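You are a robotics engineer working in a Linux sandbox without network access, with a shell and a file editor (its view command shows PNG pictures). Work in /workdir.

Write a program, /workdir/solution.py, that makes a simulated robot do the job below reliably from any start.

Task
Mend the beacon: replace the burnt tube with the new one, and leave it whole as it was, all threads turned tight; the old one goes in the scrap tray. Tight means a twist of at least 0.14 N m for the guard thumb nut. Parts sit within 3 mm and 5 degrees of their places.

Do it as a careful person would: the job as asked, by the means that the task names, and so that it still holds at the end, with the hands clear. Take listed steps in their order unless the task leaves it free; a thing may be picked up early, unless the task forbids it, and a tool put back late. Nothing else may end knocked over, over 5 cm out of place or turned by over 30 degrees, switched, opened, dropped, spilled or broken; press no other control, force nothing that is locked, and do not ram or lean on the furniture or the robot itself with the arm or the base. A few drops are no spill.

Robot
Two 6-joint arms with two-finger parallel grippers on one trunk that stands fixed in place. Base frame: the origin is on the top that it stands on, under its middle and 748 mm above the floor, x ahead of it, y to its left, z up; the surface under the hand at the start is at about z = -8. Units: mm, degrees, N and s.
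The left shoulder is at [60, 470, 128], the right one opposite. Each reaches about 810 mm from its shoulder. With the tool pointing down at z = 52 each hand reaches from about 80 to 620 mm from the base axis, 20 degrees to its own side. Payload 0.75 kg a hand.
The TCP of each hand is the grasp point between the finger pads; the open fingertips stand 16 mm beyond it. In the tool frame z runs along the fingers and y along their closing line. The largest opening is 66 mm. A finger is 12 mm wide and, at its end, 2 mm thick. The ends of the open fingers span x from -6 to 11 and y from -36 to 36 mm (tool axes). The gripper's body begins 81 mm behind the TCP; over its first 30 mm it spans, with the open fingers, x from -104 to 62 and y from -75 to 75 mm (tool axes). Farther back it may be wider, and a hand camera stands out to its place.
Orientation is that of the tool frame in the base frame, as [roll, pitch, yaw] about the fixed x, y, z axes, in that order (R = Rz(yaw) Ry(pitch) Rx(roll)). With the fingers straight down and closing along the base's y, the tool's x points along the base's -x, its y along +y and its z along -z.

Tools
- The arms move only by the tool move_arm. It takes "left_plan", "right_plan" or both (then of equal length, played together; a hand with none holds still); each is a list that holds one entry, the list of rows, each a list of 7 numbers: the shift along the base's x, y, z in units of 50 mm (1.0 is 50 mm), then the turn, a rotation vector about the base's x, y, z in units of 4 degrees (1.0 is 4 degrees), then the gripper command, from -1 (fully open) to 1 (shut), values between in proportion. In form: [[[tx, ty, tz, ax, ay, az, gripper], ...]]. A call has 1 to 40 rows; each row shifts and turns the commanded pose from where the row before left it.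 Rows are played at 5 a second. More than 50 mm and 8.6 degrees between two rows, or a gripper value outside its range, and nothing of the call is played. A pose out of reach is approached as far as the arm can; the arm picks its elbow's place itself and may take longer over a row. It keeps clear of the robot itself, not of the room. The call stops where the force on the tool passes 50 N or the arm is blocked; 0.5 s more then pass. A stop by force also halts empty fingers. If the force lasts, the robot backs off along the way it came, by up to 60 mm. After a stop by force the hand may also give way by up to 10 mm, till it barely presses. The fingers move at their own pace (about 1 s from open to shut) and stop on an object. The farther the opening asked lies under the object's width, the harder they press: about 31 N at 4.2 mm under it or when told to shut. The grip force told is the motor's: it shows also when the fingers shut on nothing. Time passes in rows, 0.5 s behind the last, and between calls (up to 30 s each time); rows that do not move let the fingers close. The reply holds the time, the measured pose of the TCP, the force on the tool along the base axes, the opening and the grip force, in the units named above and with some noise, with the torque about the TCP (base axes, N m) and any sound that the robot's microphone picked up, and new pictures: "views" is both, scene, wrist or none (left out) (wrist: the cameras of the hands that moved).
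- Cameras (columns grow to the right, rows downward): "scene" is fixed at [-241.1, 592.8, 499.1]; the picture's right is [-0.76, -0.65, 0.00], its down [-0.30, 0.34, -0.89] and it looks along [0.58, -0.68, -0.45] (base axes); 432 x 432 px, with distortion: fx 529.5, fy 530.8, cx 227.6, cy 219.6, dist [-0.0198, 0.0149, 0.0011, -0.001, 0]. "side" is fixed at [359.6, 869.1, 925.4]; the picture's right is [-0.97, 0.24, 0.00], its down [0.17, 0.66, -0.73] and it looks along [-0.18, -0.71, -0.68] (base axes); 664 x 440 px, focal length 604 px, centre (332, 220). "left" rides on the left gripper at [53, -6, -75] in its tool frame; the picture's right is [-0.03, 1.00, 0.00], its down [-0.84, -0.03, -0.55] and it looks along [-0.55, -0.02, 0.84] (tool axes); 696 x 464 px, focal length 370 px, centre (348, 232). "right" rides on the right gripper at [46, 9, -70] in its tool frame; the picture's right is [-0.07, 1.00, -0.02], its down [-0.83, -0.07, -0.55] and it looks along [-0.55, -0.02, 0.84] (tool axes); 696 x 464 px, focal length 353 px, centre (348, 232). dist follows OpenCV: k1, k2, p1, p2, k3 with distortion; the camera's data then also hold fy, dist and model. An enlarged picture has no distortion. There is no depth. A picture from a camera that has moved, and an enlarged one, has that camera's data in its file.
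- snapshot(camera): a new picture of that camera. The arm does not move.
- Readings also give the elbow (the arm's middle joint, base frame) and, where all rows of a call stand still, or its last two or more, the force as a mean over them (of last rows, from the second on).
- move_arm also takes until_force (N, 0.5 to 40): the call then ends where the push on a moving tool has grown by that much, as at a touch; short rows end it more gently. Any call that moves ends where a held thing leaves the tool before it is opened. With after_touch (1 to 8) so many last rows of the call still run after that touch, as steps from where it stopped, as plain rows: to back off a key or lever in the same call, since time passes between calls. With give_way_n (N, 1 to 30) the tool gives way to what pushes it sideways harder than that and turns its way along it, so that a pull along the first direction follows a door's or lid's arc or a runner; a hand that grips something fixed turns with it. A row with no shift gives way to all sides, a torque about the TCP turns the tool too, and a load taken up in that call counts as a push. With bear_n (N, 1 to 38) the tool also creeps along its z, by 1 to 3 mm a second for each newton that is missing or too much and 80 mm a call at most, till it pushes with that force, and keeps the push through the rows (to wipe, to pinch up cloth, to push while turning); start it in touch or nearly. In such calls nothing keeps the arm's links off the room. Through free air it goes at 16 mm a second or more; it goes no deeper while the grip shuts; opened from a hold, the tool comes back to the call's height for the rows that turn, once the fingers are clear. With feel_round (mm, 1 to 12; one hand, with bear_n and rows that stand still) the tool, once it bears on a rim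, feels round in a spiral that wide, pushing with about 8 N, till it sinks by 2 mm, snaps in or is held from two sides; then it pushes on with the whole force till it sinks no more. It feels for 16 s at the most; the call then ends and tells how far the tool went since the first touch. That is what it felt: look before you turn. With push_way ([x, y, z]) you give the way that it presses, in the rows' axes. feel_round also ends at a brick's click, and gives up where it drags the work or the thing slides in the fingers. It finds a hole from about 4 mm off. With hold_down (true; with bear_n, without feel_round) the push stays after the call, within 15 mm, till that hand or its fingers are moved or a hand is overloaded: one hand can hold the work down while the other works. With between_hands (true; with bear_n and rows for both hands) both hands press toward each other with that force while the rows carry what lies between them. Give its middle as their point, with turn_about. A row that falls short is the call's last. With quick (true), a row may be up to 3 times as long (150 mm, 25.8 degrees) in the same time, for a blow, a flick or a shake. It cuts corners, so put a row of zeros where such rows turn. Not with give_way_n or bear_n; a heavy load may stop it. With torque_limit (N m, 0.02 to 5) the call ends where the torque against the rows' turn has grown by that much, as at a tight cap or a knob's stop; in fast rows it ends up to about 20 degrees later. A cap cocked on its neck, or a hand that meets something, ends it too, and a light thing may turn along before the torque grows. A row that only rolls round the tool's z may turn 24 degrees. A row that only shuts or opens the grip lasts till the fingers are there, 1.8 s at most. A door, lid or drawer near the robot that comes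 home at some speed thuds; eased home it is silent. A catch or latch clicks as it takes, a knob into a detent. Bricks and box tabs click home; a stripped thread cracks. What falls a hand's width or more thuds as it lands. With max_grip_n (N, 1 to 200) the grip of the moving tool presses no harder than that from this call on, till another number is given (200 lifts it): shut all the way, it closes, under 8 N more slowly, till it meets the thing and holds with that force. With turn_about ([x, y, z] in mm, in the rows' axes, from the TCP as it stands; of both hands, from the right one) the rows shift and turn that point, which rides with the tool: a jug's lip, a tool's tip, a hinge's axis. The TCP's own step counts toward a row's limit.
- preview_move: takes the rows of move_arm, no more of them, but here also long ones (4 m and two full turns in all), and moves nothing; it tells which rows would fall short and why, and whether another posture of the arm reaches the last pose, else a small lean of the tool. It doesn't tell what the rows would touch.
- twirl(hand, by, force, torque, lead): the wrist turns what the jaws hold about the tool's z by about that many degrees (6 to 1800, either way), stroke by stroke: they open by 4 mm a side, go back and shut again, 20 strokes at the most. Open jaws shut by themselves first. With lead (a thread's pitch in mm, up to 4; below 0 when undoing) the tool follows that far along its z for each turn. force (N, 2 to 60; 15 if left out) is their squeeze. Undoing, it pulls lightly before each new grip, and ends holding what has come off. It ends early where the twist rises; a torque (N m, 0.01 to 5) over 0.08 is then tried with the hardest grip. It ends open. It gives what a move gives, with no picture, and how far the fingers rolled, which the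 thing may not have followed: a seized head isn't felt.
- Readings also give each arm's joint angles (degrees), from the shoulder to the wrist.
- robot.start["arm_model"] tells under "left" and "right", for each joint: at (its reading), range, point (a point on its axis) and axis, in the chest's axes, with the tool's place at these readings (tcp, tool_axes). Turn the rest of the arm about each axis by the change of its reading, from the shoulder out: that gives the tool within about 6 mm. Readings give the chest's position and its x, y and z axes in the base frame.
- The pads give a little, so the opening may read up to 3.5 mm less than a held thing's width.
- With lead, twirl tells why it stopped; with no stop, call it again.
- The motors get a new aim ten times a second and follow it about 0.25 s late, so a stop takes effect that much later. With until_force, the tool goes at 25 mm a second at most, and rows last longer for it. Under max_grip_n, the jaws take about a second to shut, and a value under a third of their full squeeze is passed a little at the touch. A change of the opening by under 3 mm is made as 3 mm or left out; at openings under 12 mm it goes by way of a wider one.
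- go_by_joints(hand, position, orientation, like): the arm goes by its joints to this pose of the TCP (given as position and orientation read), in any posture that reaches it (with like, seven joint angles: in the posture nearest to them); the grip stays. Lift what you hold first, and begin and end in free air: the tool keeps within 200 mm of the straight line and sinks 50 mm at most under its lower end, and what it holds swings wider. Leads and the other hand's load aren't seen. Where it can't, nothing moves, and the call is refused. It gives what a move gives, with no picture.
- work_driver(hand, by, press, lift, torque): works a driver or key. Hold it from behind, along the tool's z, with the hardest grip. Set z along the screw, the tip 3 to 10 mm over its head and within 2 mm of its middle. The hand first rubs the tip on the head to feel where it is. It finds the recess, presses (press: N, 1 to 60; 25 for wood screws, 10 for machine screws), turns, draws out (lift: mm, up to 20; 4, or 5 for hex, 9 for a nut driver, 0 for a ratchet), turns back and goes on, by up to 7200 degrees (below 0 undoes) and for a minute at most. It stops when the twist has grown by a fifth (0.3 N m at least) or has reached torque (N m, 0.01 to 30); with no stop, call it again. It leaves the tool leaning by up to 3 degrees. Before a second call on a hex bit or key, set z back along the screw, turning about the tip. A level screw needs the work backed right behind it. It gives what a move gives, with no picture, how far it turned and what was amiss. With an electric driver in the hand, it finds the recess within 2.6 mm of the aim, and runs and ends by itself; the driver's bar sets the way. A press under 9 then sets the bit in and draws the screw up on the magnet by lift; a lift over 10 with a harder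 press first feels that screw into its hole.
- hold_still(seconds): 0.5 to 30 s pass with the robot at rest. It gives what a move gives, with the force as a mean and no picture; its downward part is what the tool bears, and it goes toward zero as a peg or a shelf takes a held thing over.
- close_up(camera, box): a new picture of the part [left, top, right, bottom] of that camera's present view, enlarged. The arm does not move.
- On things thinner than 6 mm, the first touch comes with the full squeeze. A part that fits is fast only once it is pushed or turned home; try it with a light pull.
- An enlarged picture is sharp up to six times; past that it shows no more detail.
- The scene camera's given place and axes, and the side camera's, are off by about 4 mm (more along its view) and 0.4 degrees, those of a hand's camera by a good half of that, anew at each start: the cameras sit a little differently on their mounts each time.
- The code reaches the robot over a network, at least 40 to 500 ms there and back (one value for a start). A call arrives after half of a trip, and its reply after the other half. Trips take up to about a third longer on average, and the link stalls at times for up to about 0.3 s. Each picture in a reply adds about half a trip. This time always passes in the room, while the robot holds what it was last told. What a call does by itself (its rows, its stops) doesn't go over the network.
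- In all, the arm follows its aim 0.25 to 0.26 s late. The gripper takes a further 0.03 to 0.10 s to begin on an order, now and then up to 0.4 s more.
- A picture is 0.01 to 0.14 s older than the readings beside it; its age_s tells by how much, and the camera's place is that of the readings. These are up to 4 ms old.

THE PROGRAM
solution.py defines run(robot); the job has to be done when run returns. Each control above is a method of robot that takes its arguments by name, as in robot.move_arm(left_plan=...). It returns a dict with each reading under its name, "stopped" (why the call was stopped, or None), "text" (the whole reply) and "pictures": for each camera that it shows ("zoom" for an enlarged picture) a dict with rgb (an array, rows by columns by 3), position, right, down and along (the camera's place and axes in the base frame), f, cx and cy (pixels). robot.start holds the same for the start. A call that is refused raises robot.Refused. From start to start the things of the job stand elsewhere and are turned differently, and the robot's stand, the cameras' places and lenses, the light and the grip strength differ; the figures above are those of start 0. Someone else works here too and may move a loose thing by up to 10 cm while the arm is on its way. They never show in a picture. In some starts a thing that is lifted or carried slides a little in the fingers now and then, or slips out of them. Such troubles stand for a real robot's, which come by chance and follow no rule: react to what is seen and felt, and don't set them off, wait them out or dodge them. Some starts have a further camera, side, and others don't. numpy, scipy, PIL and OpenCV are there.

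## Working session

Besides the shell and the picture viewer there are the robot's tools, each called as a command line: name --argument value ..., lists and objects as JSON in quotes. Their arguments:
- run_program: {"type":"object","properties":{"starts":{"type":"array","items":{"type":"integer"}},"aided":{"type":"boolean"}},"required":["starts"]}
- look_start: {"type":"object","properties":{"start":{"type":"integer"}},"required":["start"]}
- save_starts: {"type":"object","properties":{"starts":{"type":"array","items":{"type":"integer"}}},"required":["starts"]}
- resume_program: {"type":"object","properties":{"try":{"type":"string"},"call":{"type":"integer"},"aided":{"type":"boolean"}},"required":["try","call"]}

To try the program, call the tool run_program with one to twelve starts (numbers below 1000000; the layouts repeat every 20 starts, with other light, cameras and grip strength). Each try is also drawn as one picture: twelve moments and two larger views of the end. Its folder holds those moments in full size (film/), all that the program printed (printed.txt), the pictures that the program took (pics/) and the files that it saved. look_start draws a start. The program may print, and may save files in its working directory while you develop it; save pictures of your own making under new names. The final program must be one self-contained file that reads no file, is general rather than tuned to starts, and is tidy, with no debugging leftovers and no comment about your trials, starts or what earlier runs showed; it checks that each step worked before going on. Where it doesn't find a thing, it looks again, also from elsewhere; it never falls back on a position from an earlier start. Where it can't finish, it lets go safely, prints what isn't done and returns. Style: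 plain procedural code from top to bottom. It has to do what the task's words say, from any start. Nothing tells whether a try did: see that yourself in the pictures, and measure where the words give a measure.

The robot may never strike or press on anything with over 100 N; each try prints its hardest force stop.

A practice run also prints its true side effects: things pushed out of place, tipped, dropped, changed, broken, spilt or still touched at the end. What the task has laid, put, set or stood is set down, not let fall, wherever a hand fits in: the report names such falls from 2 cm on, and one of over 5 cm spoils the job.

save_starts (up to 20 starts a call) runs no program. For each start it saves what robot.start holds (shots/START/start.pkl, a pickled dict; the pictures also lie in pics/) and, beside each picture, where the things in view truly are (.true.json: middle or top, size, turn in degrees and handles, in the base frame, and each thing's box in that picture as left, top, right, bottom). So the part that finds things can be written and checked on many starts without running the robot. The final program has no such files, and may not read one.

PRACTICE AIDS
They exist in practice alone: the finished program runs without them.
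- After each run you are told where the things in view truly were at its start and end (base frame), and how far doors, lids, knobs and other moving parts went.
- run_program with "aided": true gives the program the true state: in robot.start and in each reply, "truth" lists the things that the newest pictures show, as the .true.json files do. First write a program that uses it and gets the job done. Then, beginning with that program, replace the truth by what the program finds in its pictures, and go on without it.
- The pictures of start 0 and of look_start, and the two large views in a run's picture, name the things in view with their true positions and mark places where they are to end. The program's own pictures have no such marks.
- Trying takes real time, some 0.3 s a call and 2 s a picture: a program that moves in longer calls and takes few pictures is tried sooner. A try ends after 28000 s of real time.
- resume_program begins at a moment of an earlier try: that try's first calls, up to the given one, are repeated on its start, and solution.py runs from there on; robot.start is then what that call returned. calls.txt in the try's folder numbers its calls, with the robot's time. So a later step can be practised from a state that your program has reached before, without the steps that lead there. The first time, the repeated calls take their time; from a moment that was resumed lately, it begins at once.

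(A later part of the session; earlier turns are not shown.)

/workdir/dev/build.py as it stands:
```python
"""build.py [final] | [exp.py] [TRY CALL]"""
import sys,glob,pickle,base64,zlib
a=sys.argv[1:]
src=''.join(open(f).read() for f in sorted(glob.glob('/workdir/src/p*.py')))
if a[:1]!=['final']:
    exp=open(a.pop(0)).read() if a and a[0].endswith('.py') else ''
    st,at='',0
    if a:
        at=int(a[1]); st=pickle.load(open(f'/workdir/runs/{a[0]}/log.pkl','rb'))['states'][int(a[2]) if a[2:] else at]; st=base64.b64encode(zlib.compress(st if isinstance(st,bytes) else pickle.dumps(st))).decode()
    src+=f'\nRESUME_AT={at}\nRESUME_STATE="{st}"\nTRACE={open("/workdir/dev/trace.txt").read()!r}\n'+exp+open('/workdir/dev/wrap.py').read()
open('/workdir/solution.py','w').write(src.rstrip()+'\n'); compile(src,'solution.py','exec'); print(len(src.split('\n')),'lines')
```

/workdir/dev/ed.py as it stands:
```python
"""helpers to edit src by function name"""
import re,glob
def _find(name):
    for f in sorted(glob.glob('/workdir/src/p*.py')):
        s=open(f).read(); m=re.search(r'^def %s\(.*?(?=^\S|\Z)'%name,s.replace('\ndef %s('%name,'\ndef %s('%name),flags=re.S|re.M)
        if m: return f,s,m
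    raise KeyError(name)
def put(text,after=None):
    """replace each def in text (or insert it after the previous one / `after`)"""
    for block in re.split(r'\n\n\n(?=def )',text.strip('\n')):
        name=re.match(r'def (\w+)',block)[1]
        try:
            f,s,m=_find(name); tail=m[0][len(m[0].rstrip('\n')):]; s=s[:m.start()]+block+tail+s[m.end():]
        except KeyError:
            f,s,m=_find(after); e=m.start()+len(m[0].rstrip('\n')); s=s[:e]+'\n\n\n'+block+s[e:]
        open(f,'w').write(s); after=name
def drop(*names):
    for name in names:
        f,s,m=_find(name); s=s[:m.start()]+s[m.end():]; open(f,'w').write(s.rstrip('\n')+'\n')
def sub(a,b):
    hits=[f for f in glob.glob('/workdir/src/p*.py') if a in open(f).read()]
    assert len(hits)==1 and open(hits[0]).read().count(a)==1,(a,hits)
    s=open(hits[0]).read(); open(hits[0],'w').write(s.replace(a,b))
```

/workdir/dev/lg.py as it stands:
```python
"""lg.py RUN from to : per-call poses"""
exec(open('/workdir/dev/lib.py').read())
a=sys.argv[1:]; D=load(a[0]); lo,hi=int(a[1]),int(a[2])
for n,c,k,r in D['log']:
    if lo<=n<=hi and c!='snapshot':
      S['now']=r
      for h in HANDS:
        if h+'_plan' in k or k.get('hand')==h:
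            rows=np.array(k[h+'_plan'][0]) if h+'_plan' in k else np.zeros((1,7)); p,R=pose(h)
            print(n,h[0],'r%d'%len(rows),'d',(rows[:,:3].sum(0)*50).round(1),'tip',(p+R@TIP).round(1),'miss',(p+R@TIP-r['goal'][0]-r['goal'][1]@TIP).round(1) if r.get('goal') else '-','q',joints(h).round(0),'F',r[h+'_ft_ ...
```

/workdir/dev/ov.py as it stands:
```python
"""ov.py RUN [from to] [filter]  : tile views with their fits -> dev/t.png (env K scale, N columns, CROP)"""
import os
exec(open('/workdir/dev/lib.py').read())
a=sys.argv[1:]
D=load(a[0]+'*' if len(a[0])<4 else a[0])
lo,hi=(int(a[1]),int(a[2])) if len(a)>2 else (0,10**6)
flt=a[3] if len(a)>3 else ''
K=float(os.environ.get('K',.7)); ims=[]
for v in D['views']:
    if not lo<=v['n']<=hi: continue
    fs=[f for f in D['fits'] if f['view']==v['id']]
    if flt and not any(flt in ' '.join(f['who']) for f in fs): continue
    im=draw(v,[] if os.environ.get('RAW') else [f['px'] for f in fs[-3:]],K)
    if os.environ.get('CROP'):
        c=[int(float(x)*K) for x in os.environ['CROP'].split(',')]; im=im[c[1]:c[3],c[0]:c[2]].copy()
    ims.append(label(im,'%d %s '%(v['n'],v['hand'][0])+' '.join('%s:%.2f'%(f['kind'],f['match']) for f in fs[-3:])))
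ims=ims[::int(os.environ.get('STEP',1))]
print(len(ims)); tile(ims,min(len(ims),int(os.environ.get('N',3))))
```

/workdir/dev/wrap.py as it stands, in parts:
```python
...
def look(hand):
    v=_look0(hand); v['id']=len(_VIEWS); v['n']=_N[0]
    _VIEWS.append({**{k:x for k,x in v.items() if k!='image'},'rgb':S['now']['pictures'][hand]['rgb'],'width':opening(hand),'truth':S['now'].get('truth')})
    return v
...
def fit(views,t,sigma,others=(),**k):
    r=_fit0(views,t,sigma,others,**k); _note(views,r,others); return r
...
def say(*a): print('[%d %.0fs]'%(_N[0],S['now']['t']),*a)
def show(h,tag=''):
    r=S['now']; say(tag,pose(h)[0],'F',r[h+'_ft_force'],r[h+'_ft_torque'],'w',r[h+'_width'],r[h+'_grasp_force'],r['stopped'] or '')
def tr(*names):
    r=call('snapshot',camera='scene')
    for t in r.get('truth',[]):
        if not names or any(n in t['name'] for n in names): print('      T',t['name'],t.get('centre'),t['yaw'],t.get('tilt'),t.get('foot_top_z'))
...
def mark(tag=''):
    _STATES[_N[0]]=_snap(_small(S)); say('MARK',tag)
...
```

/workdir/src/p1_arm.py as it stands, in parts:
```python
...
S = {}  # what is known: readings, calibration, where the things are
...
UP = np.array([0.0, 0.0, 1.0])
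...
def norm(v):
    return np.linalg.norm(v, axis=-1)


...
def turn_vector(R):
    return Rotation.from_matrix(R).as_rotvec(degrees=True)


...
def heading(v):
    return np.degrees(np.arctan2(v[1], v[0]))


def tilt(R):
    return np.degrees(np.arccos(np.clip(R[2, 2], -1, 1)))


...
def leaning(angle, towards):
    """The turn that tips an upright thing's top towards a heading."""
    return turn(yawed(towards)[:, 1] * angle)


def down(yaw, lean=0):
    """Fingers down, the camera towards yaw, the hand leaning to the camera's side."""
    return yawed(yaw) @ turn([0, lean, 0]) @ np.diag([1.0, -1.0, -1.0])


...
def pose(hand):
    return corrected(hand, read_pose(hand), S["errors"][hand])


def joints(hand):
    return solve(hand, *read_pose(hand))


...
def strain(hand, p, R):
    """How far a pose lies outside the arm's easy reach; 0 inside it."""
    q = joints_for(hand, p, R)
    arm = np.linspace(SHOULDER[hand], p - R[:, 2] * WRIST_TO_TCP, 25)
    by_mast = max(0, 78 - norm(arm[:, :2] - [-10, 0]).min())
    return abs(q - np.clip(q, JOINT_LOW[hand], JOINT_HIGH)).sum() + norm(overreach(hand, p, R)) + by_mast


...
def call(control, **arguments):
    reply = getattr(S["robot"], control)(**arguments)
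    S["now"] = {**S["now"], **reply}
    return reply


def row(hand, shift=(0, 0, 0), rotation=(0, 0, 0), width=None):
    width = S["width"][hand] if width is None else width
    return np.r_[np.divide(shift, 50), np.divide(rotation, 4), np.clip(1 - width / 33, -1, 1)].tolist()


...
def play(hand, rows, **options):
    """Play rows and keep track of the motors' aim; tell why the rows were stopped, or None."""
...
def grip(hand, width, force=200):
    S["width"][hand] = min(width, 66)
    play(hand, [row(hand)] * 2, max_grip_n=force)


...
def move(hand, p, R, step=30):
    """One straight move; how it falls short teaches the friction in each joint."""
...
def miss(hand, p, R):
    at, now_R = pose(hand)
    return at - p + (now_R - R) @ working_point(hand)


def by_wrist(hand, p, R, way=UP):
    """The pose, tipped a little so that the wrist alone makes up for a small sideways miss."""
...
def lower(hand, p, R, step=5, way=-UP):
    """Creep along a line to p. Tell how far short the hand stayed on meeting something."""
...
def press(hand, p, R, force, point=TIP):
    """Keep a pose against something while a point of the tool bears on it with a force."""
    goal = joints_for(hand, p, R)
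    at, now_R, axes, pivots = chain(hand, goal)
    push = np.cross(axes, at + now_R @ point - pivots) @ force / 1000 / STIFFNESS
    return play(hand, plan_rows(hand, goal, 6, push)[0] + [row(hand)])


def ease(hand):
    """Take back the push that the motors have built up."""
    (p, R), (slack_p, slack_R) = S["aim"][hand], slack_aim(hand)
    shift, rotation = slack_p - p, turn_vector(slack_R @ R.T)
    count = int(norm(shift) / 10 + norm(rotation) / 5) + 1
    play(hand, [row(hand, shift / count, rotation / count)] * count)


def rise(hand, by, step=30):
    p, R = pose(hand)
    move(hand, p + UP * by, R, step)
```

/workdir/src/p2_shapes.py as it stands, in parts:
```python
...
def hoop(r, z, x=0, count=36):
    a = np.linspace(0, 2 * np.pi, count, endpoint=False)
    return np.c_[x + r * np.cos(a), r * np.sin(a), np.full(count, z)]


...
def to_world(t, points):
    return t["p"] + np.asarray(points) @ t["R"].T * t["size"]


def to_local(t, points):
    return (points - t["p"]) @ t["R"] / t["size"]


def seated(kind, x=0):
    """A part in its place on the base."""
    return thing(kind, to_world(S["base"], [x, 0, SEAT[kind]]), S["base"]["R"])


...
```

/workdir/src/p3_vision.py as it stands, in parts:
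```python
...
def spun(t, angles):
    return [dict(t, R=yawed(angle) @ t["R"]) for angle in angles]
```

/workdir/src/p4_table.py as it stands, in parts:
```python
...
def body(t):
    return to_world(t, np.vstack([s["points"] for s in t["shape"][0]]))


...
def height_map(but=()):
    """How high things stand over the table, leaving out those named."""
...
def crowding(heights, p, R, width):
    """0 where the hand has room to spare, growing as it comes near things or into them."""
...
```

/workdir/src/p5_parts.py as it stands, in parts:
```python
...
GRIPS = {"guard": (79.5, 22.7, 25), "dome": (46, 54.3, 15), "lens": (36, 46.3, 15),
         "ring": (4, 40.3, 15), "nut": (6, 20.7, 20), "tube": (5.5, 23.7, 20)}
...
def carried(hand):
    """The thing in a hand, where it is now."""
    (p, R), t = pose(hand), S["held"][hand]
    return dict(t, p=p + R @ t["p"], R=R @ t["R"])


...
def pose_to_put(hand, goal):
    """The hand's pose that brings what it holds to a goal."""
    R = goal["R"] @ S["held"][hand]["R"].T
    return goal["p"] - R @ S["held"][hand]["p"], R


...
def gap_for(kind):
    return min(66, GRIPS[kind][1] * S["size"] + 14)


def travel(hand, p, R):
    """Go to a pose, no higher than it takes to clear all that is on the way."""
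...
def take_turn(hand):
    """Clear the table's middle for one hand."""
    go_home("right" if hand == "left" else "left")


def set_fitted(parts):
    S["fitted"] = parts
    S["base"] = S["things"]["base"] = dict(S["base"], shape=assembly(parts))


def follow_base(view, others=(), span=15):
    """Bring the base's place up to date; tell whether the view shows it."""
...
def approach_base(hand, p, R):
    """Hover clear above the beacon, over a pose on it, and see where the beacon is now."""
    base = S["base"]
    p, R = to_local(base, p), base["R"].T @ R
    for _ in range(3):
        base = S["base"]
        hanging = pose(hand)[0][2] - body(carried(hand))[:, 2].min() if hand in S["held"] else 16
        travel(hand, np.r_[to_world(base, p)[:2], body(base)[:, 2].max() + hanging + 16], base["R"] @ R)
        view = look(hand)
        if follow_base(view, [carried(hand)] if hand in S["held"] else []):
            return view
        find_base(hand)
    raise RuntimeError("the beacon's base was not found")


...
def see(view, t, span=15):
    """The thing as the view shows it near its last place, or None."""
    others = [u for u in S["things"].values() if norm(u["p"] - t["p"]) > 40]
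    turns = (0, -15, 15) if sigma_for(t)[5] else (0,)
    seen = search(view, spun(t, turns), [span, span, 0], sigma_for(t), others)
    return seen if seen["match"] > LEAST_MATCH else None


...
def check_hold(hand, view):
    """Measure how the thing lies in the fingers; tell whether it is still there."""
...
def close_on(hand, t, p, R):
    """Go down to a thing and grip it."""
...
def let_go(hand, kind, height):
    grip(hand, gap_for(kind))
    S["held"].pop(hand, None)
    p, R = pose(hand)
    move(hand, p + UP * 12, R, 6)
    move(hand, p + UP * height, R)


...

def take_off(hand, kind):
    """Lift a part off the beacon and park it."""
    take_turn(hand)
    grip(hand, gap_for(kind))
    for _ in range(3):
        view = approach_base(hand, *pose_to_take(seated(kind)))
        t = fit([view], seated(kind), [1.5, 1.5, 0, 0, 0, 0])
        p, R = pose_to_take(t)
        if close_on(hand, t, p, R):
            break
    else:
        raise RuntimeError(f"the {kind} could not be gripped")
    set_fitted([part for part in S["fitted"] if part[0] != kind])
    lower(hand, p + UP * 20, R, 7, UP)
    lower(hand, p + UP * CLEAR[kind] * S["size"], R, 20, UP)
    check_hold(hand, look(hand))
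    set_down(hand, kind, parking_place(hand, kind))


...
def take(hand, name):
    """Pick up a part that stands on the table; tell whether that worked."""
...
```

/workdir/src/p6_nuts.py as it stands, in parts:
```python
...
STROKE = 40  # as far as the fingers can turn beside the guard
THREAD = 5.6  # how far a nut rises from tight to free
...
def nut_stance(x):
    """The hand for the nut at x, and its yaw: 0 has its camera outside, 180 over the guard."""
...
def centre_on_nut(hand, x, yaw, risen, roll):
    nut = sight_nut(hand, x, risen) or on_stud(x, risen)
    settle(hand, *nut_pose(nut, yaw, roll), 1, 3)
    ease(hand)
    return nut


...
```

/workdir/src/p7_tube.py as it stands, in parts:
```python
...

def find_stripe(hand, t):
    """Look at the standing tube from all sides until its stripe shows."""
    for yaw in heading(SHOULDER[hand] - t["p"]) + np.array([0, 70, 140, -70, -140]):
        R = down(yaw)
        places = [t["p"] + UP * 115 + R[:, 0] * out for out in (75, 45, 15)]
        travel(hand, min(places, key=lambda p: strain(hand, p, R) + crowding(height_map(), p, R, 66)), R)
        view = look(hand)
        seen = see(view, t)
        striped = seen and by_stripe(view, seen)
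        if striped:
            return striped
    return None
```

```bash
cd /workdir
python - <<'E'
import sys; sys.path.insert(0,'dev')
from ed import *
put('''
def line_up(hand, kind, height, x=0, aside=0):
    """Bring a part down to a height over its seat, exactly; give the pose that seats it.

    Joints at rest move in jerks, so a miss is mended by going up and coming down anew.
    """
    for attempt in range(7):
        p, R = pose_to_put(hand, seated(kind, x))
        move(hand, *by_wrist(hand, p + aside + UP * (height + 9), R), 12)
        lower(hand, p + aside + UP * (height + 2.5), R, 2.5)
        view = look(hand)
        if not check_hold(hand, view):
            return None
        follow_base(view, [carried(hand)])
        p, R = pose_to_put(hand, seated(kind, x))
        askew = turn_vector(R @ pose(hand)[1].T) * [0.3, 0.3, 1 if kind == "guard" else 0.1]
        if max(norm(miss(hand, p + aside, R)[:2]), norm(askew)) < 0.5 + 0.05 * attempt + 0.8 * (height > 30):
            break
    return p + aside, R


def seat(hand, kind, x=0):
    """Lower the part in the hand onto the beacon, past all that it could catch on."""
    if not check_hold(hand, approach_base(hand, *pose_to_put(hand, seated(kind, x)))):
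        return False
    for height in np.array(CATCHES[kind]) * S["size"]:
        for aside in [np.zeros(3), *hoop(0.8, 0, count=4), *hoop(1.5, 0, count=6)]:
            target = line_up(hand, kind, height, x, aside)
            if not target:
                return False
            p, R = target
            if lower(hand, p + UP * (height - 3.5), R, 2) < 1.8:
                break
            ease(hand)
        else:
            return False
    return True


def put_on(hand, kind):
    take(hand, kind)
    seat(hand, kind)
    p, R = pose_to_put(hand, seated(kind))
    print(lower(hand, p - UP * 2, R, 3))
    ease(hand)
    let_go(hand, kind, body(seated(kind))[:, 2].max() - p[2] + 45 + 30 * (kind == "ring"))
    set_fitted(S["fitted"] + [(kind, 0)])
''')
sub('''

def take_off(''','''# The heights over its seat at which a part can catch on its way down.
CATCHES = {"guard": (68, 16.7), "dome": (60, 3.9), "lens": (18,), "ring": (47, 16), "nut": (13.3,), "tube": (11.3,)}


def take_off(''')
put('''
def push_home(hand):
    """Push the tube into its socket until it snaps in or goes no deeper."""
    grip(hand, 0)
    S["heard"] = ""
    for force in range(9, 28, 3):
        snapped = "snap" in S["heard"]
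        p, R = pose_to_put(hand, seated("tube"))
        if press(hand, p + UP * miss(hand, p, R)[2], R, -UP * force) or snapped:
            break
    ease(hand)
    check_hold(hand, look(hand))
    return "snap" in S["heard"] or carried(hand)["p"][2] < S["base"]["p"][2] + 1
''',after='find_stripe')
sub('''    S["now"] = {**S["now"], **reply}
''','''    S["now"] = {**S["now"], **reply}
    S["heard"] = S.get("heard", "") + str(reply.get("heard", ""))
''')
E
cat > dev/exp.py <<'E'
def held(h): t=S['held'][h]; say('held',t['p'],turn_vector(t['R']@down(-90)),t.get('match'))
def experiment(robot):
    h="left"
    for a in([2,0,0],[0,1.5,0],[-1,0,0],[0,-1,0],[1,0,0]):
        p,R=line_up(h,"tube",11.6,0,np.array(a)); m=miss(h,p-a,R); s=lower(h,p+UP*8.1,R,2); say(a,m,'short',s,miss(h,p-a,R)); show(h); ease(h)
    say(seat(h,"tube")); say(push_home(h),S['heard'],carried(h)['p'],S['base']['p'])
    let_go(h,"tube",70); set_fitted([("tube",0)]); tr('new','base')
    for k in("ring","lens","dome","guard"):
        put_on(h,k)
        v=look(h); follow_base(v); t=fit([v],seated(k),[2,2,3,3,3,3*(k=='guard')]); say(k,t['p']-seated(k)['p'],tilt(t['R']),t['match']); tr(k,'base')
E
echo "stand_tube* unscrew* take_off* pull_tube* put_on* seat set_down find lift_nut base_stayed standing_place parking_place find_base" > dev/trace.txt
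python dev/build.py dev/exp.py 024_start14 550
```

```text
1691 lines
```

resume_program --try "024_start14" --call 550 --aided true

```text
start 14: the program ran to its end; ended at 1026 s after 303 calls; force stops 0; side effects: none; picture: runs/025_start14/film.png
truly, at the start (base frame, mm): beacon base middle [298.0, 183.0, 24.0], turned -96.0 degrees; new tube middle [369.0, -46.0, 11.0], turned -76.0 degrees; amber dome middle [299.0, 184.0, 69.0], turned -96.0 degrees; wire guard middle [298.0, 183.0, 83.0], turned -96.0 degrees; guard thumb nut middle [305.0, 244.0, 47.0], turned 127.0 degrees; guard thumb nut middle [291.0, 121.0, 45.0], turned -96.0 degrees; scrap top [305.0, -173.0, -2.0], turned -64.0 degrees; spare tube holder middle [478.0, 242.0, 5.0], turned -123.0 degrees; alarm clock middle [546.0, -604.0, 67.0], turned -112.0 degrees; scrap tray middle [305.0, -173.0, 11.0], turned -64.0 degrees
truly, at the end (base frame, mm): beacon base middle [300.0, 189.0, 24.0], turned -101.0 degrees; new tube middle [300.0, 189.0, 50.0], turned -101.0 degrees; reflector ring middle [300.0, 188.0, 41.0], turned -103.0 degrees; clear inner lens middle [300.0, 188.0, 61.0], turned -102.0 degrees; amber dome middle [300.0, 189.0, 69.0], turned -98.0 degrees; wire guard middle [300.0, 188.0, 83.0], turned -101.0 degrees; guard thumb nut middle [372.0, 297.0, 2.0], turned -51.0 degrees; guard thumb nut middle [192.0, 161.0, 2.0], turned 21.0 degrees; burnt tube middle [305.0, -160.0, 27.0], turned 58.0 degrees; scrap top [305.0, -173.0, -2.0], turned -64.0 degrees; spare tube holder middle [478.0, 242.0, 5.0], turned -123.0 degrees; scrap tray middle [305.0, -173.0, 11.0], turned -64.0 degrees; leaflet middle [577.0, -125.0, 125.0], turned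 -103.0 degrees; fuse bin middle [613.0, 464.0, 56.0], turned -91.0 degrees
 [-3.1, 0.0, 8.5] [0.1, 0.27, -0.09] w 22.6 19.6 
[590 797s] [0, 1.5, 0] [ 0.2   1.13 14.59] short 0.3848577792423255 [0.01 0.41 8.48]
[590 797s]  [304.9  185.06  57.72] F [-2.1, -1.2, 6.1] [-0.09, 0.06, -0.02] w 22.6 19.0 
[606 810s] [-1, 0, 0] [-1.41  0.08 14.77] short 0.25071818468952545 [-0.77  0.15  8.35]
[606 810s]  [303.05 185.89  57.73] F [0.6, 2.8, 7.6] [0.16, 0.11, -0.05] w 22.6 20.0 
[626 825s] [0, -1, 0] [-0.29 -1.24 14.29] short 0.1694952569427905 [ 0.51 -0.36  8.27]
[626 825s]  [303.16 186.8   57.3 ] F [0.9, 1.0, 7.1] [0.24, 0.14, -0.16] w 22.6 18.9 
[640 836s] [1, 0, 0] [ 1.18 -0.19 14.42] short 0.41772137114494856 [0.16 0.2  8.52]
[640 836s]  [302.42 187.42  57.43] F [-1.3, 1.1, 6.4] [0.14, 0.17, 0.06] w 22.6 18.9 
[654 847s]   seat(left tube) -> True
[654 847s] True
[662 856s] True snap [297.97 189.93  29.77] [297.96 189.88  28.16]
      T beacon base [300.0, 189.0, 24.0] -101.0 0 [-5.0, 53.0]
      T new tube [300.0, 189.0, 51.0] -101.0 1 [19.0, 83.0]
[666 860s] MARK put_on(left ring)
[708 896s]   seat(left ring) -> True
1.5451791722830557
[720 907s]   put_on(left ring) -> None
[721 907s] ring [-0.14 -0.16  0.62] 0.7879588971307157 0.7285303001933627
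      T beacon base [300.0, 189.0, 24.0] -101.0 0 [-5.0, 53.0]
      T reflector ring [300.0, 188.0, 41.0] -103.0 0 [33.0, 49.0]
[722 907s] MARK put_on(left lens)
[747 932s]   seat(left lens) -> True
2.121336787921727
[758 943s]   put_on(left lens) -> None
[759 943s] lens [ 0.51 -0.48 -0.74] 0.18039744997184184 0.821023179608029
      T beacon base [300.0, 189.0, 24.0] -101.0 0 [-5.0, 53.0]
      T clear inner lens [301.0, 188.0, 61.0] -102.0 0 [30.0, 92.0]
[760 943s] MARK put_on(left dome)
[800 978s]   seat(left dome) -> True
2.100885336660055
[806 985s]   put_on(left dome) -> None
[807 985s] dome [-0.18  0.03 -0.05] 0.38698740776294377 0.8924525914790479
      T beacon base [300.0, 189.0, 24.0] -101.0 0 [-5.0, 53.0]
      T amber dome [300.0, 189.0, 69.0] -98.0 0 [30.0, 107.0]
[808 985s] MARK put_on(left guard)
[840 1015s]   seat(left guard) -> True
1.4309618640237283
[851 1025s]   put_on(left guard) -> None
[852 1025s] guard [-0.12 -0.78 -0.29] 0.4116614312727832 0.7539995817328566
      T beacon base [300.0, 189.0, 24.0] -101.0 0 [-5.0, 53.0]
      T wire guard [300.0, 188.0, 83.0] -101.0 0 [35.0, 130.0]
      T guard thumb nut [372.0, 297.0, 2.0] -51.0 0 [-5.0, 9.0]
      T guard thumb nut [192.0, 161.0, 2.0] 21.0 0 [-5.0, 9.0]
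[853 1025s] MARK end
real 238.3832573890686 cpu 4.284908144
```

```bash
cd /workdir
python - <<'E'
import sys; sys.path.insert(0,'dev')
from ed import *
put('''
def along_with(t, other, p, R):
    """The pose that is to another thing as (p, R) is to t."""
    return to_world(other, to_local(t, p)), other["R"] @ t["R"].T @ R
''',after='to_local')
put('''
def taking_pose(hand, name, p, R):
    """The pose (p, R) on a standing part, turned about it if that gives the hand more room."""
    t, heights = S["things"][name], height_map(but=[name])

    def effort(yaw):
        there = along_with(t, *spun(t, [yaw]), p, R)
        return strain(hand, *there) + crowding(heights, *there, gap_for(t["kind"])) + abs(yaw) / 30

    turned, = spun(t, [min(range(-180, 180, 15), key=effort)])
    if t["kind"] not in ("tube", "guard"):
        S["things"][name] = turned
    return along_with(t, turned, p, R)


def take(hand, name, p, R):
    """Pick up a part that stands on the table; tell whether that worked."""
    p, R = taking_pose(hand, name, p, R)
    t = S["things"][name]
    take_turn(hand)
    grip(hand, gap_for(t["kind"]))
    travel(hand, np.r_[p[:2], body(t)[:, 2].max() + 36], R)
    seen = see(look(hand), t)
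    if not seen or not close_on(hand, seen, *along_with(t, seen, p, R)):
        return False
    del S["things"][name]
    rise(hand, 25, 10)
    return check_hold(hand, look(hand))


def nut_pose(nut, yaw, roll=0):
    """The hand's pose on a nut on its stud, leaning a little away from the guard."""
    outward = heading(S["base"]["R"][:, 0] * to_local(S["base"], nut["p"])[0]) - roll
    R = leaning(4.5, outward) @ down(outward + yaw)
    return to_world(nut, UP * (GRIPS["nut"][0] + 4)) - R @ [0.3, 0, 12], R


def strokes(hand, way, count, force, **options):
    """Turn the nut on (way 1) or off (way -1) in quick strokes."""
    half = -UP * way * STROKE / 2
    there = [row(hand, rotation=half, width=0)] * 2 + [row(hand, width=0)]
    back = [row(hand, rotation=-half)] * 2 + [row(hand)]
    return play(hand, (there + back) * count, max_grip_n=force, quick=True, **options)
''')
E
cat > dev/exp.py <<'E'
def nutT(x):
    r=call('snapshot',camera='left'); p=seated('nut',x)['p']
    t=min((t for t in r['truth'] if 'nut' in t['name']),key=lambda t:norm(np.array(t['centre'])-p)); b=_TRUTH['beacon base']
    return t['centre'],t['yaw'],t.get('tilt'),b['centre'],b['yaw']
def experiment(robot):
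    x=60; h,yaw=nut_stance(x); say(h,yaw)
    t=S['things']['nut 1']
    say(take(h,'nut 1',*along_with(seated('nut',x),t,*nut_pose(seated('nut',x),yaw))))
    seat(h,'nut',x)
    p,R=pose_to_put(h,seated('nut',x))
    say(lower(h,p+UP*3.5,R,2)); show(h); say(nutT(x))
    ease(h); grip(h,GRIPS["nut"][1]*S["size"]+8); del S['held'][h]; say(nutT(x))
    for b in range(14):
        mark(b)
        n=centre_on_nut(h,x,yaw,max(0,THREAD-.53*b),-STROKE/2); t0=S['now']['t']
        st=strokes(h,1,6,8,**({'torque_limit':.1} if b>7 else {})); say(b,'z',to_local(S['base'],n['p']),'dt %.1f'%(S['now']['t']-t0),st,S['heard'],nutT(x))
        if st: show(h); break
E
python dev/build.py dev/exp.py 025_start14 853
```

```text
1706 lines
```

resume_program --try "025_start14" --call 853 --aided true

```text
start 14: the program ran to its end; ended at 1229 s after 112 calls; force stops 0; side effects: the hand isn't clear of beacon guard; picture: runs/026_start14/film.png
truly, at the start (base frame, mm): beacon base middle [298.0, 183.0, 24.0], turned -96.0 degrees; new tube middle [369.0, -46.0, 11.0], turned -76.0 degrees; amber dome middle [299.0, 184.0, 69.0], turned -96.0 degrees; wire guard middle [298.0, 183.0, 83.0], turned -96.0 degrees; guard thumb nut middle [305.0, 244.0, 47.0], turned 127.0 degrees; guard thumb nut middle [291.0, 121.0, 45.0], turned -96.0 degrees; scrap top [305.0, -173.0, -2.0], turned -64.0 degrees; spare tube holder middle [478.0, 242.0, 5.0], turned -123.0 degrees; alarm clock middle [546.0, -604.0, 67.0], turned -112.0 degrees; scrap tray middle [305.0, -173.0, 11.0], turned -64.0 degrees
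truly, at the end (base frame, mm): beacon base middle [306.0, 185.0, 24.0], turned -95.0 degrees; new tube middle [306.0, 185.0, 50.0], turned -95.0 degrees; reflector ring middle [305.0, 186.0, 41.0], turned -98.0 degrees; clear inner lens middle [305.0, 185.0, 61.0], turned -98.0 degrees; amber dome middle [304.0, 186.0, 69.0], turned -93.0 degrees; wire guard middle [305.0, 186.0, 83.0], turned -96.0 degrees; guard thumb nut middle [372.0, 297.0, 2.0], turned -51.0 degrees; guard thumb nut middle [300.0, 124.0, 50.0], turned 17.0 degrees; burnt tube middle [305.0, -160.0, 27.0], turned 58.0 degrees; scrap top [305.0, -173.0, -2.0], turned -64.0 degrees; spare tube holder middle [478.0, 242.0, 5.0], turned -123.0 degrees; scrap tray middle [305.0, -173.0, 11.0], turned -64.0 degrees; leaflet middle [577.0, -125.0, 125.0], turned -103.0 degrees
[853 1026s] left 180
[865 1042s] True
[877 1057s]   seat(left nut 60) -> True
[883 1062s] 1.1430591528013418
[883 1062s]  [284.8  127.83  64.21] F [1.0, -3.3, 9.9] [0.11, 0.15, -0.09] w 19.9 18.2 
[884 1062s] ([288.0, 128.0, 52.0], 137.0, 0, [300.0, 189.0, 24.0], -101.0)
[887 1064s] ([288.0, 128.0, 52.0], 137.0, 0, [300.0, 189.0, 24.0], -101.0)
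[887 1064s] MARK 0
[892 1075s] 0 z [60.39  0.24 13.22] dt 7.8 None snap ([289.0, 128.0, 52.0], 96.0, 0, [300.0, 189.0, 24.0], -101.0)
[892 1075s] MARK 1
[899 1087s] 1 z [60.71  0.1  12.68] dt 7.9 None snap ([289.0, 128.0, 52.0], 43.0, 0, [300.0, 188.0, 24.0], -100.0)
[899 1087s] MARK 2
[904 1098s] 2 z [60.65  0.13 12.64] dt 7.9 None snap ([290.0, 128.0, 52.0], -1.0, 0, [300.0, 188.0, 24.0], -100.0)
[904 1098s] MARK 3
[909 1108s] 3 z [60.78  0.22 12.48] dt 7.8 None snap ([291.0, 127.0, 52.0], -50.0, 0, [301.0, 188.0, 24.0], -100.0)
[909 1108s] MARK 4
[916 1120s] 4 z [60.6   0.36 12.72] dt 7.9 None snap ([291.0, 127.0, 51.0], -115.0, 0, [301.0, 188.0, 24.0], -99.0)
[916 1120s] MARK 5
[923 1132s] 5 z [60.69  0.53 12.7 ] dt 7.8 None snap ([291.0, 127.0, 51.0], -160.0, 0, [301.0, 188.0, 24.0], -99.0)
[923 1132s] MARK 6
[928 1142s] 6 z [61.48  0.49 12.14] dt 7.9 None snap ([292.0, 127.0, 51.0], 135.0, 0, [302.0, 187.0, 24.0], -99.0)
[928 1142s] MARK 7
[933 1152s] 7 z [60.96  0.6  12.15] dt 7.8 None snap ([293.0, 126.0, 51.0], 64.0, 0, [302.0, 187.0, 24.0], -98.0)
[933 1152s] MARK 8
[938 1166s] 8 z [61.15  0.73 11.79] dt 10.6 None snap ([295.0, 126.0, 51.0], -32.0, 0, [303.0, 187.0, 24.0], -98.0)
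[938 1166s] MARK 9
[943 1179s] 9 z [61.25  0.59 11.42] dt 10.6 None snap ([296.0, 125.0, 50.0], -116.0, 0, [303.0, 186.0, 24.0], -97.0)
[943 1179s] MARK 10
[948 1192s] 10 z [61.22  0.6  11.08] dt 10.2 None snap ([297.0, 125.0, 50.0], 150.0, 0, [304.0, 186.0, 24.0], -97.0)
[948 1192s] MARK 11
[954 1206s] 11 z [61.49  0.58 10.62] dt 10.6 None snap ([298.0, 124.0, 50.0], 108.0, 0, [305.0, 185.0, 24.0], -96.0)
[954 1206s] MARK 12
[960 1218s] 12 z [61.4   0.68 10.77] dt 9.0 None snap ([299.0, 124.0, 50.0], 65.0, 0, [305.0, 185.0, 24.0], -96.0)
[960 1218s] MARK 13
[965 1228s] 13 z [61.37  0.59 10.77] dt 7.8 None snap ([300.0, 124.0, 50.0], 17.0, 0, [306.0, 185.0, 24.0], -95.0)
[965 1228s] MARK end
real 167.0034463405609 cpu 8.668015581
```

```bash
cd /workdir && cat > dev/nutT.py <<'E'
def nutT(x,h='left'):
    r=call('snapshot',camera=h); p=seated('nut',x)['p']
    t=min((t for t in r['truth'] if 'nut' in t['name']),key=lambda t:norm(np.array(t['centre'])-p)); b=_TRUTH['beacon base']
    return t['centre'],t['yaw'],t.get('tilt'),b['centre'],b['yaw']
E
cp dev/nutT.py dev/exp.py; cat >> dev/exp.py <<'E'
def experiment(robot):
    x=60; h,yaw='left',180
    for b in range(9):
        mark(b)
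        n=centre_on_nut(h,x,yaw,max(0,2.6-.53*b),-STROKE/2); t0=S['now']['t']; q0=joints(h)[5]
        st=strokes(h,1,6,200,torque_limit=.1); say(b,'z',to_local(S['base'],n['p']),'dt %.1f'%(S['now']['t']-t0),st,S['heard'],joints(h)[5]-q0); show(h); say(nutT(x))
        if st: break
    mark('stop')
    for lim in(.1,.15,.2,.25,.3):
        grip(h,GRIPS["nut"][1]*S["size"]+8)
        n=centre_on_nut(h,x,yaw,0,-STROKE/2); say(to_local(S['base'],n['p']))
        grip(h,0); press(h,*pose(h),-UP*8); show(h); q0=joints(h)[5]
        st=play(h,[row(h,rotation=-UP*2.5)]*16,torque_limit=lim); say(lim,joints(h)[5]-q0,S['heard']); show(h); say(nutT(x)); ease(h)
E
python dev/build.py dev/exp.py 026_start14 965
```

```text
1706 lines
```

resume_program --try "026_start14" --call 965 --aided true

```text
start 14: the program ran to its end; ended at 1434 s after 118 calls; force stops 1, the hardest at 72 N; side effects: beacon base is still touched; picture: runs/027_start14/film.png
truly, at the start (base frame, mm): beacon base middle [298.0, 183.0, 24.0], turned -96.0 degrees; new tube middle [369.0, -46.0, 11.0], turned -76.0 degrees; amber dome middle [299.0, 184.0, 69.0], turned -96.0 degrees; wire guard middle [298.0, 183.0, 83.0], turned -96.0 degrees; guard thumb nut middle [305.0, 244.0, 47.0], turned 127.0 degrees; guard thumb nut middle [291.0, 121.0, 45.0], turned -96.0 degrees; scrap top [305.0, -173.0, -2.0], turned -64.0 degrees; spare tube holder middle [478.0, 242.0, 5.0], turned -123.0 degrees; alarm clock middle [546.0, -604.0, 67.0], turned -112.0 degrees; scrap tray middle [305.0, -173.0, 11.0], turned -64.0 degrees
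truly, at the end (base frame, mm): beacon base middle [308.0, 204.0, 24.0], turned -87.0 degrees; amber dome middle [309.0, 203.0, 69.0], turned -104.0 degrees; wire guard middle [308.0, 205.0, 83.0], turned -88.0 degrees; guard thumb nut middle [372.0, 297.0, 2.0], turned -51.0 degrees; guard thumb nut middle [202.0, 191.0, 2.0], turned -54.0 degrees; burnt tube middle [305.0, -160.0, 27.0], turned 58.0 degrees; scrap top [305.0, -173.0, -2.0], turned -64.0 degrees; spare tube holder middle [478.0, 242.0, 5.0], turned -123.0 degrees; scrap tray middle [305.0, -173.0, 11.0], turned -64.0 degrees; leaflet middle [577.0, -125.0, 125.0], turned -103.0 degrees
, [314.0, 190.0, 24.0], -87.0)
[1007 1310s] MARK 6
[1013 1325s] 6 z [60.  -0.   8.4] dt 7.9 None snap 1.212297395622656
[1013 1325s]  [289.92 111.78  46.76] F [2.2, -2.7, 0.0] [0.04, 0.05, -0.05] w 28.9 0.0 
[1014 1325s] ([202.0, 191.0, 2.0], -54.0, 180, [314.0, 190.0, 24.0], -87.0)
[1014 1325s] MARK 7
[1020 1339s] 7 z [60.  -0.   8.4] dt 7.8 None snap 0.873711653951915
[1020 1339s]  [291.13 112.07  46.88] F [2.5, -2.8, 0.0] [-0.03, 0.1, -0.05] w 28.9 0.1 
[1021 1339s] ([202.0, 191.0, 2.0], -54.0, 180, [314.0, 190.0, 24.0], -87.0)
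[1021 1339s] MARK 8
[1027 1353s] 8 z [60.  -0.   8.4] dt 7.8 None snap 0.7284809571308983
[1027 1353s]  [290.38 113.19  48.19] F [-0.2, 0.6, -0.4] [-0.07, 0.05, -0.07] w 28.9 0.1 
[1028 1353s] ([202.0, 191.0, 2.0], -54.0, 180, [314.0, 190.0, 24.0], -87.0)
[1028 1353s] MARK stop
[1034 1361s] [60.  -0.   8.4]
[1036 1364s]  [293.35 113.15  46.31] F [1.1, -0.9, 12.4] [0.3, 0.11, 0.12] w 0.0 25.9 
[1037 1368s] 0.1 39.512402606204205 snap
[1037 1368s]  [293.29 111.21  46.2 ] F [-0.8, 0.4, 9.5] [-0.11, -0.06, 0.13] w 0.0 26.2 
[1038 1368s] ([202.0, 191.0, 2.0], -54.0, 180, [314.0, 191.0, 24.0], -87.0)
[1045 1379s] [60.  -0.   8.4]
[1047 1382s]  [279.2  113.55  45.89] F [-4.7, 4.7, 41.7] [0.66, 0.26, 0.09] w 0.0 24.7 
[1048 1387s] 0.15 41.64030959535327 snap
[1048 1387s]  [274.18 116.61  46.28] F [-11.7, 14.7, 38.9] [0.37, -0.18, 0.24] w 0.0 25.0 
[1049 1387s] ([202.0, 191.0, 2.0], -54.0, 180, [309.0, 206.0, 24.0], -89.0)
[1056 1395s] [60.  -0.   8.4]
[1058 1398s]  [278.94 115.92  46.16] F [-4.6, 6.7, 45.9] [0.84, 0.28, 0.15] w 0.0 24.7 
[1059 1402s] 0.2 41.49509499791789 snap
[1059 1402s]  [273.98 117.2   46.38] F [-12.3, 13.7, 40.1] [0.38, -0.12, 0.28] w 0.0 24.8 
[1060 1402s] ([202.0, 191.0, 2.0], -54.0, 180, [309.0, 205.0, 24.0], -88.0)
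[1067 1410s] [60.  -0.   8.4]
[1069 1414s]  [279.01 115.04  46.2 ] F [-6.9, 7.3, 45.1] [0.77, 0.3, 0.1] w 0.0 25.1 
[1070 1418s] 0.25 41.13944219194239 snap
[1070 1418s]  [273.93 116.76  46.27] F [-13.8, 14.1, 38.2] [0.35, -0.06, 0.3] w 0.0 24.5 
[1071 1418s] ([202.0, 191.0, 2.0], -54.0, 180, [308.0, 205.0, 24.0], -88.0)
[1078 1426s] [60.  -0.   8.4]
[1080 1429s]  [279.13 115.85  46.46] F [-6.2, 7.4, 46.0] [0.82, 0.37, 0.18] w 0.0 25.3 
[1081 1433s] 0.3 41.68251045862938 snap
[1081 1433s]  [274.09 116.23  46.33] F [-12.6, 16.3, 38.7] [0.41, -0.15, 0.22] w 0.0 25.7 
[1082 1433s] ([202.0, 191.0, 2.0], -54.0, 180, [308.0, 204.0, 24.0], -88.0)
[1083 1434s] MARK end
real 294.77362537384033 cpu 2.540118748
```

```bash
cd /workdir && grep -v MARK runs/027_start14/printed.txt | head -18 | cut -c1-200; python dev/lg.py 027_start14 965 1000 | cut -c1-200 | sed 's/ \+/ /g; s/q \[[^]]*\]//'; K=.6 N=4 python dev/ov.py 027_start14 960 1016
```

```text
[971 1238s] 0 z [60. -0. 11.] dt 7.8 None snap 1.1241329363704295
[971 1238s]  [282.68 112.22  48.42] F [3.2, -4.6, 2.6] [0.21, 0.1, -0.23] w 28.3 0.1 
[972 1238s] ([202.0, 191.0, 2.0], -54.0, 180, [314.0, 177.0, 24.0], -87.0)
[978 1253s] 1 z [60.   -0.   10.47] dt 7.8 None snap 0.6694098442844592
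[978 1253s]  [284.88 108.66  50.39] F [3.1, -2.4, 0.3] [0.08, 0.07, -0.06] w 28.9 0.1 
[979 1253s] ([202.0, 191.0, 2.0], -54.0, 180, [314.0, 187.0, 24.0], -87.0)
[985 1267s] 2 z [60.   -0.    9.94] dt 7.8 None snap 0.7034147992915507
[985 1267s]  [286.77 111.18  47.38] F [2.0, -2.7, 1.5] [0.09, 0.06, -0.08] w 28.9 0.1 
[986 1267s] ([202.0, 191.0, 2.0], -54.0, 180, [314.0, 190.0, 24.0], -87.0)
[992 1282s] 3 z [60.   -0.    9.41] dt 7.8 None snap 1.0909687955043097
[992 1282s]  [286.97 111.62  47.05] F [0.6, -0.3, -1.1] [-0.05, -0.08, -0.11] w 28.9 0.2 
[993 1282s] ([202.0, 191.0, 2.0], -54.0, 180, [314.0, 190.0, 24.0], -87.0)
[999 1296s] 4 z [60.   -0.    8.88] dt 7.8 None snap 0.8735547620769921
[999 1296s]  [288.81 111.77  46.06] F [2.9, -3.6, 3.2] [0.11, 0.13, -0.07] w 29.2 0.1 
[1000 1296s] ([202.0, 191.0, 2.0], -54.0, 180, [314.0, 190.0, 24.0], -87.0)
[1006 1310s] 5 z [60.  -0.   8.4] dt 7.8 None snap 1.2454271064166704
[1006 1310s]  [287.51 110.69  46.04] F [2.8, -4.2, 2.9] [0.11, 0.11, -0.11] w 29.1 0.2 
[1007 1310s] ([202.0, 191.0, 2.0], -54.0, 180, [314.0, 190.0, 24.0], -87.0)
967 l r1 d [2.5 2. 5.2] tip [284.3 120.6 31.9] miss [-12. -7.6 -13.9]  F [2.2, -7.3, -0.5] T -0.13 w 29.4 0.2 
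968 l r1 d [ 6. -0.5 9.3] tip [285.3 122.1 35.9] miss [-11. -6.1 -10. ]  F [-3.1, -2.0, -4.7] T -0.06 w 29.2 0.1 
969 l r1 d [0.8 0.4 1.4] tip [285.7 123. 37.1] miss [-10.6 -5.1 -8.7]  F [-3.7, -1.1, -4.5] T -0.06 w 29.2 0.0 
970 l r10 d [-16.2 -5.4 -16.7] tip [285.5 117.7 32.4] miss -  F [0.7, -1.9, 1.6] T 0.14 w 29.5 0.5 
971 l r36 d [0. 0. 0.] tip [285.7 114.6 32.5] miss -  F [3.2, -4.6, 2.6] T -0.23 w 28.3 0.1 
974 l r6 d [14. 5.2 5.5] tip [285.5 115.5 38.6] miss [-10.8 -12.6 -6.6]  F [-4.0, -2.5, -0.1] T -0.25 w 29.2 1.1 
975 l r1 d [2. 0.4 7.9] tip [285.6 115.6 38.8] miss [-10.7 -12.6 -6.4]  F [-0.4, -8.4, -2.5] T -0.15 w 29.2 1.1 
976 l r1 d [ 0.2 -0.2 2.7] tip [287.6 115.6 40.9] miss [ -8.7 -12.6 -4.3]  F [2.0, -8.5, -2.6] T -0.21 w 29.2 0.9 
977 l r10 d [-14.3 -12.1 -12.2] tip [289.5 113.2 36.6] miss -  F [-0.1, 1.4, 1.0] T 0.06 w 28.9 0.1 
978 l r36 d [0. 0. 0.] tip [288. 110.9 34.5] miss -  F [3.1, -2.4, 0.3] T -0.06 w 28.9 0.1 
981 l r6 d [13.4 11.8 8.4] tip [289.6 117.8 38.6] miss [ -6.7 -10.4 -6.1]  F [-0.8, -5.4, -2.9] T -0.21 w 29.4 0.8 
982 l r1 d [-0.4 0.2 -3.3] tip [289.7 117.7 38.8] miss [ -6.6 -10.5 -5.9]  F [-0.5, -5.1, -0.2] T -0.18 w 29.2 0.5 
983 l r1 d [ 0.2 0.9 -5.6] tip [289.7 117.8 38.1] miss [ -6.6 -10.4 -6.6]  F [-3.0, -2.2, 0.9] T -0.13 w 29.2 0.3 
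984 l r10 d [-11.1 -10.8 -2.3] tip [290.7 114.6 31.2] miss -  F [0.5, -0.7, 0.3] T 0.06 w 28.9 0.1 
985 l r36 d [0. 0. 0.] tip [289.8 113.5 31.5] miss -  F [2.0, -2.7, 1.5] T -0.08 w 28.9 0.1 
988 l r6 d [11.3 9.4 13.1] tip [290. 117.7 38.4] miss [ -6.3 -10.5 -5.8]  F [0.3, -7.1, -3.7] T -0.19 w 29.2 1.0 
989 l r1 d [0.6 0.5 0.1] tip [289.9 117.8 38.5] miss [ -6.4 -10.4 -5.7]  F [1.1, -7.0, -3.8] T -0.14 w 29.4 1.6 
990 l r1 d [ 0.2 0.3 -1.2] tip [289.9 117.8 38.5] miss [ -6.4 -10.4 -5.7]  F [-0.4, -7.6, -2.2] T -0.19 w 29.2 0.9 
991 l r10 d [-11.5 -9.8 -11.7] tip [292.6 115.3 32.7] miss -  F [1.3, -0.4, 0.7] T 0.07 w 28.9 0.0 
992 l r36 d [0. 0. 0.] tip [290. 113.9 31.2] miss -  F [0.6, -0.3, -1.1] T -0.11 w 28.9 0.2 
995 l r6 d [10.9 9.3 12.2] tip [291. 118.2 36.8] miss [-5.3 -9.9 -6.9]  F [0.6, -5.6, -4.4] T -0.22 w 29.2 1.0 
996 l r1 d [ 0.6 0.5 -1. ] tip [290.9 118.3 37.5] miss [-5.4 -9.9 -6.2]  F [-0.3, -5.3, -3.4] T -0.17 w 29.2 0.9 
997 l r1 d [-0.3 0.4 -4.3] tip [291. 118.3 37.5] miss [-5.3 -9.9 -6.2]  F [-2.4, -4.7, -1.7] T -0.17 w 29.2 1.1 
998 l r10 d [-10.1 -9.7 -8. ] tip [293. 114.2 33.4] miss -  F [1.1, -0.2, 2.0] T 0.07 w 28.9 0.1 
999 l r36 d [0. 0. 0.] tip [291.9 114. 30.2] miss -  F [2.9, -3.6, 3.2] T -0.07 w 29.2 0.1 
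8
```

View /workdir/dev/t.png

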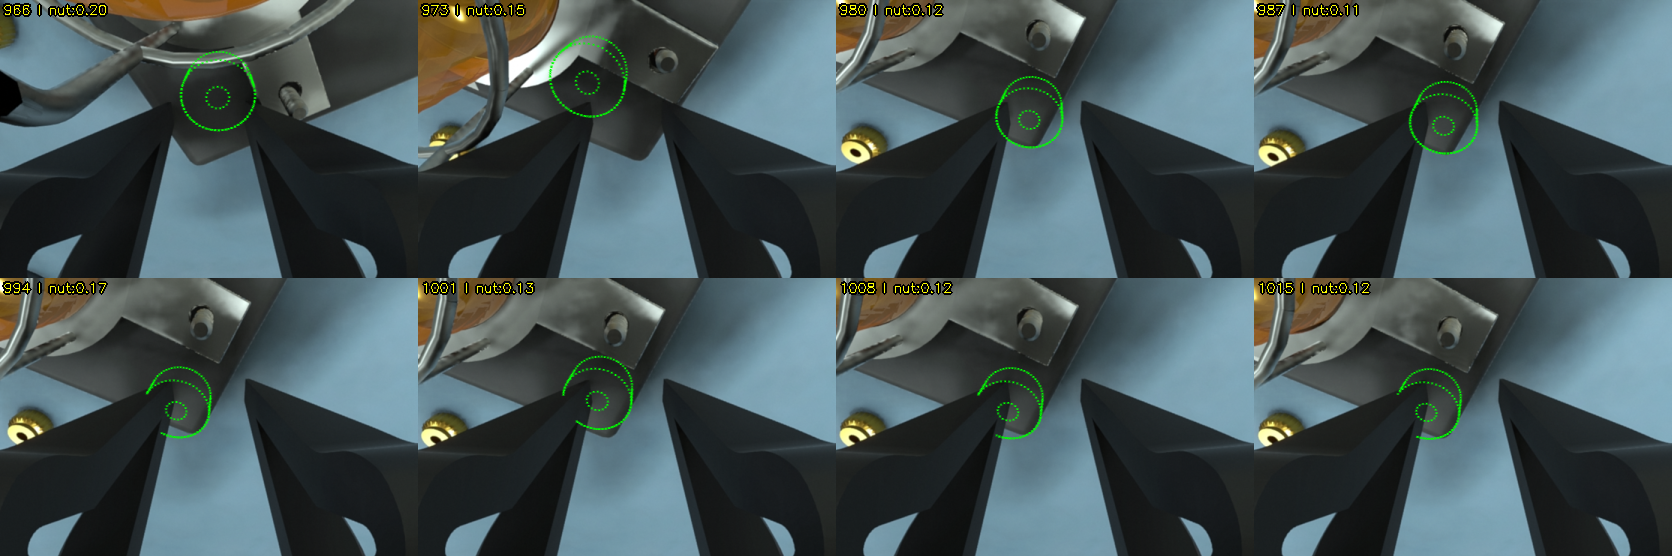

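```bash
cd /workdir; cp dev/nutT.py dev/exp.py; cat >> dev/exp.py <<'E'
def experiment(robot):
    x=60; h,yaw=nut_stance(x); say(h,yaw)
    t=S['things']['nut 1']
    assert take(h,'nut 1',*along_with(seated('nut',x),t,*nut_pose(seated('nut',x),yaw)))
    assert seat(h,'nut',x)
    p,R=pose_to_put(h,seated('nut',x))
    lower(h,p+UP*3.5,R,2)
    ease(h); grip(h,GRIPS["nut"][1]*S["size"]+8); del S['held'][h]; say(nutT(x))
    for b in range(13):
        n=centre_on_nut(h,x,yaw,max(0,THREAD-.53*b),-STROKE/2); t0=S['now']['t']; q0=joints(h)[5]; assert 'match' in n
        st=strokes(h,1,6,200,torque_limit=.1); say(b,'z',to_local(S['base'],n['p']),'dt %.1f'%(S['now']['t']-t0),st,S['heard'],'%.1f'%(joints(h)[5]-q0),nutT(x))
        if st: break
    show(h)
    for lim in(.1,.15,.2,.25,.3):
        grip(h,GRIPS["nut"][1]*S["size"]+8)
        n=centre_on_nut(h,x,yaw,0,-STROKE/2); say(to_local(S['base'],n['p'])); assert 'match' in n
        grip(h,0); press(h,*pose(h),-UP*8); show(h); q0=joints(h)[5]
        st=play(h,[row(h,rotation=-UP*2.5)]*16,torque_limit=lim); say(lim,joints(h)[5]-q0,S['heard']); show(h); say(nutT(x)); ease(h)
E
python dev/build.py dev/exp.py 025_start14 853
```

```text
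1711 lines
```

resume_program --try "025_start14" --call 853 --aided true

```text
start 14: the program ran to its end; ended at 1086 s after 58 calls; force stops 0; side effects: the hand isn't clear of beacon guard; picture: runs/028_start14/film.png
truly, at the start (base frame, mm): beacon base middle [298.0, 183.0, 24.0], turned -96.0 degrees; new tube middle [369.0, -46.0, 11.0], turned -76.0 degrees; amber dome middle [299.0, 184.0, 69.0], turned -96.0 degrees; wire guard middle [298.0, 183.0, 83.0], turned -96.0 degrees; guard thumb nut middle [305.0, 244.0, 47.0], turned 127.0 degrees; guard thumb nut middle [291.0, 121.0, 45.0], turned -96.0 degrees; scrap top [305.0, -173.0, -2.0], turned -64.0 degrees; spare tube holder middle [478.0, 242.0, 5.0], turned -123.0 degrees; alarm clock middle [546.0, -604.0, 67.0], turned -112.0 degrees; scrap tray middle [305.0, -173.0, 11.0], turned -64.0 degrees
truly, at the end (base frame, mm): beacon base middle [300.0, 189.0, 24.0], turned -101.0 degrees; amber dome middle [300.0, 189.0, 69.0], turned -98.0 degrees; wire guard middle [300.0, 188.0, 83.0], turned -101.0 degrees; guard thumb nut middle [372.0, 297.0, 2.0], turned -51.0 degrees; guard thumb nut middle [473.0, -98.0, 2.0], turned -7.0 degrees; burnt tube middle [305.0, -160.0, 27.0], turned 58.0 degrees; scrap top [305.0, -173.0, -2.0], turned -64.0 degrees; spare tube holder middle [478.0, 242.0, 5.0], turned -123.0 degrees; scrap tray middle [305.0, -173.0, 11.0], turned -64.0 degrees; leaflet middle [577.0, -125.0, 125.0], turned -103.0 degrees
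[853 1026s] left 180
[901 1078s]   seat(left nut 60) -> True
[906 1082s] ([372.0, 297.0, 2.0], -51.0, 0, [300.0, 189.0, 24.0], -101.0)
Traceback (most recent call last):
  File "solution.py", line 1707, in run
    (globals().get('experiment') or _run0)(robot)
    ~~~~~~~~~~~~~~~~~~~~~~~~~~~~~~~~~~~~~~^^^^^^^
  File "solution.py", line 1630, in experiment
    n=centre_on_nut(h,x,yaw,max(0,THREAD-.53*b),-STROKE/2); t0=S['now']['t']; q0=joints(h)[5]; assert 'match' in n
                                                                                                      ^^^^^^^^^^^^
AssertionError

[911 1086s] MARK end
real 49.60108828544617 cpu 4.350196522
```

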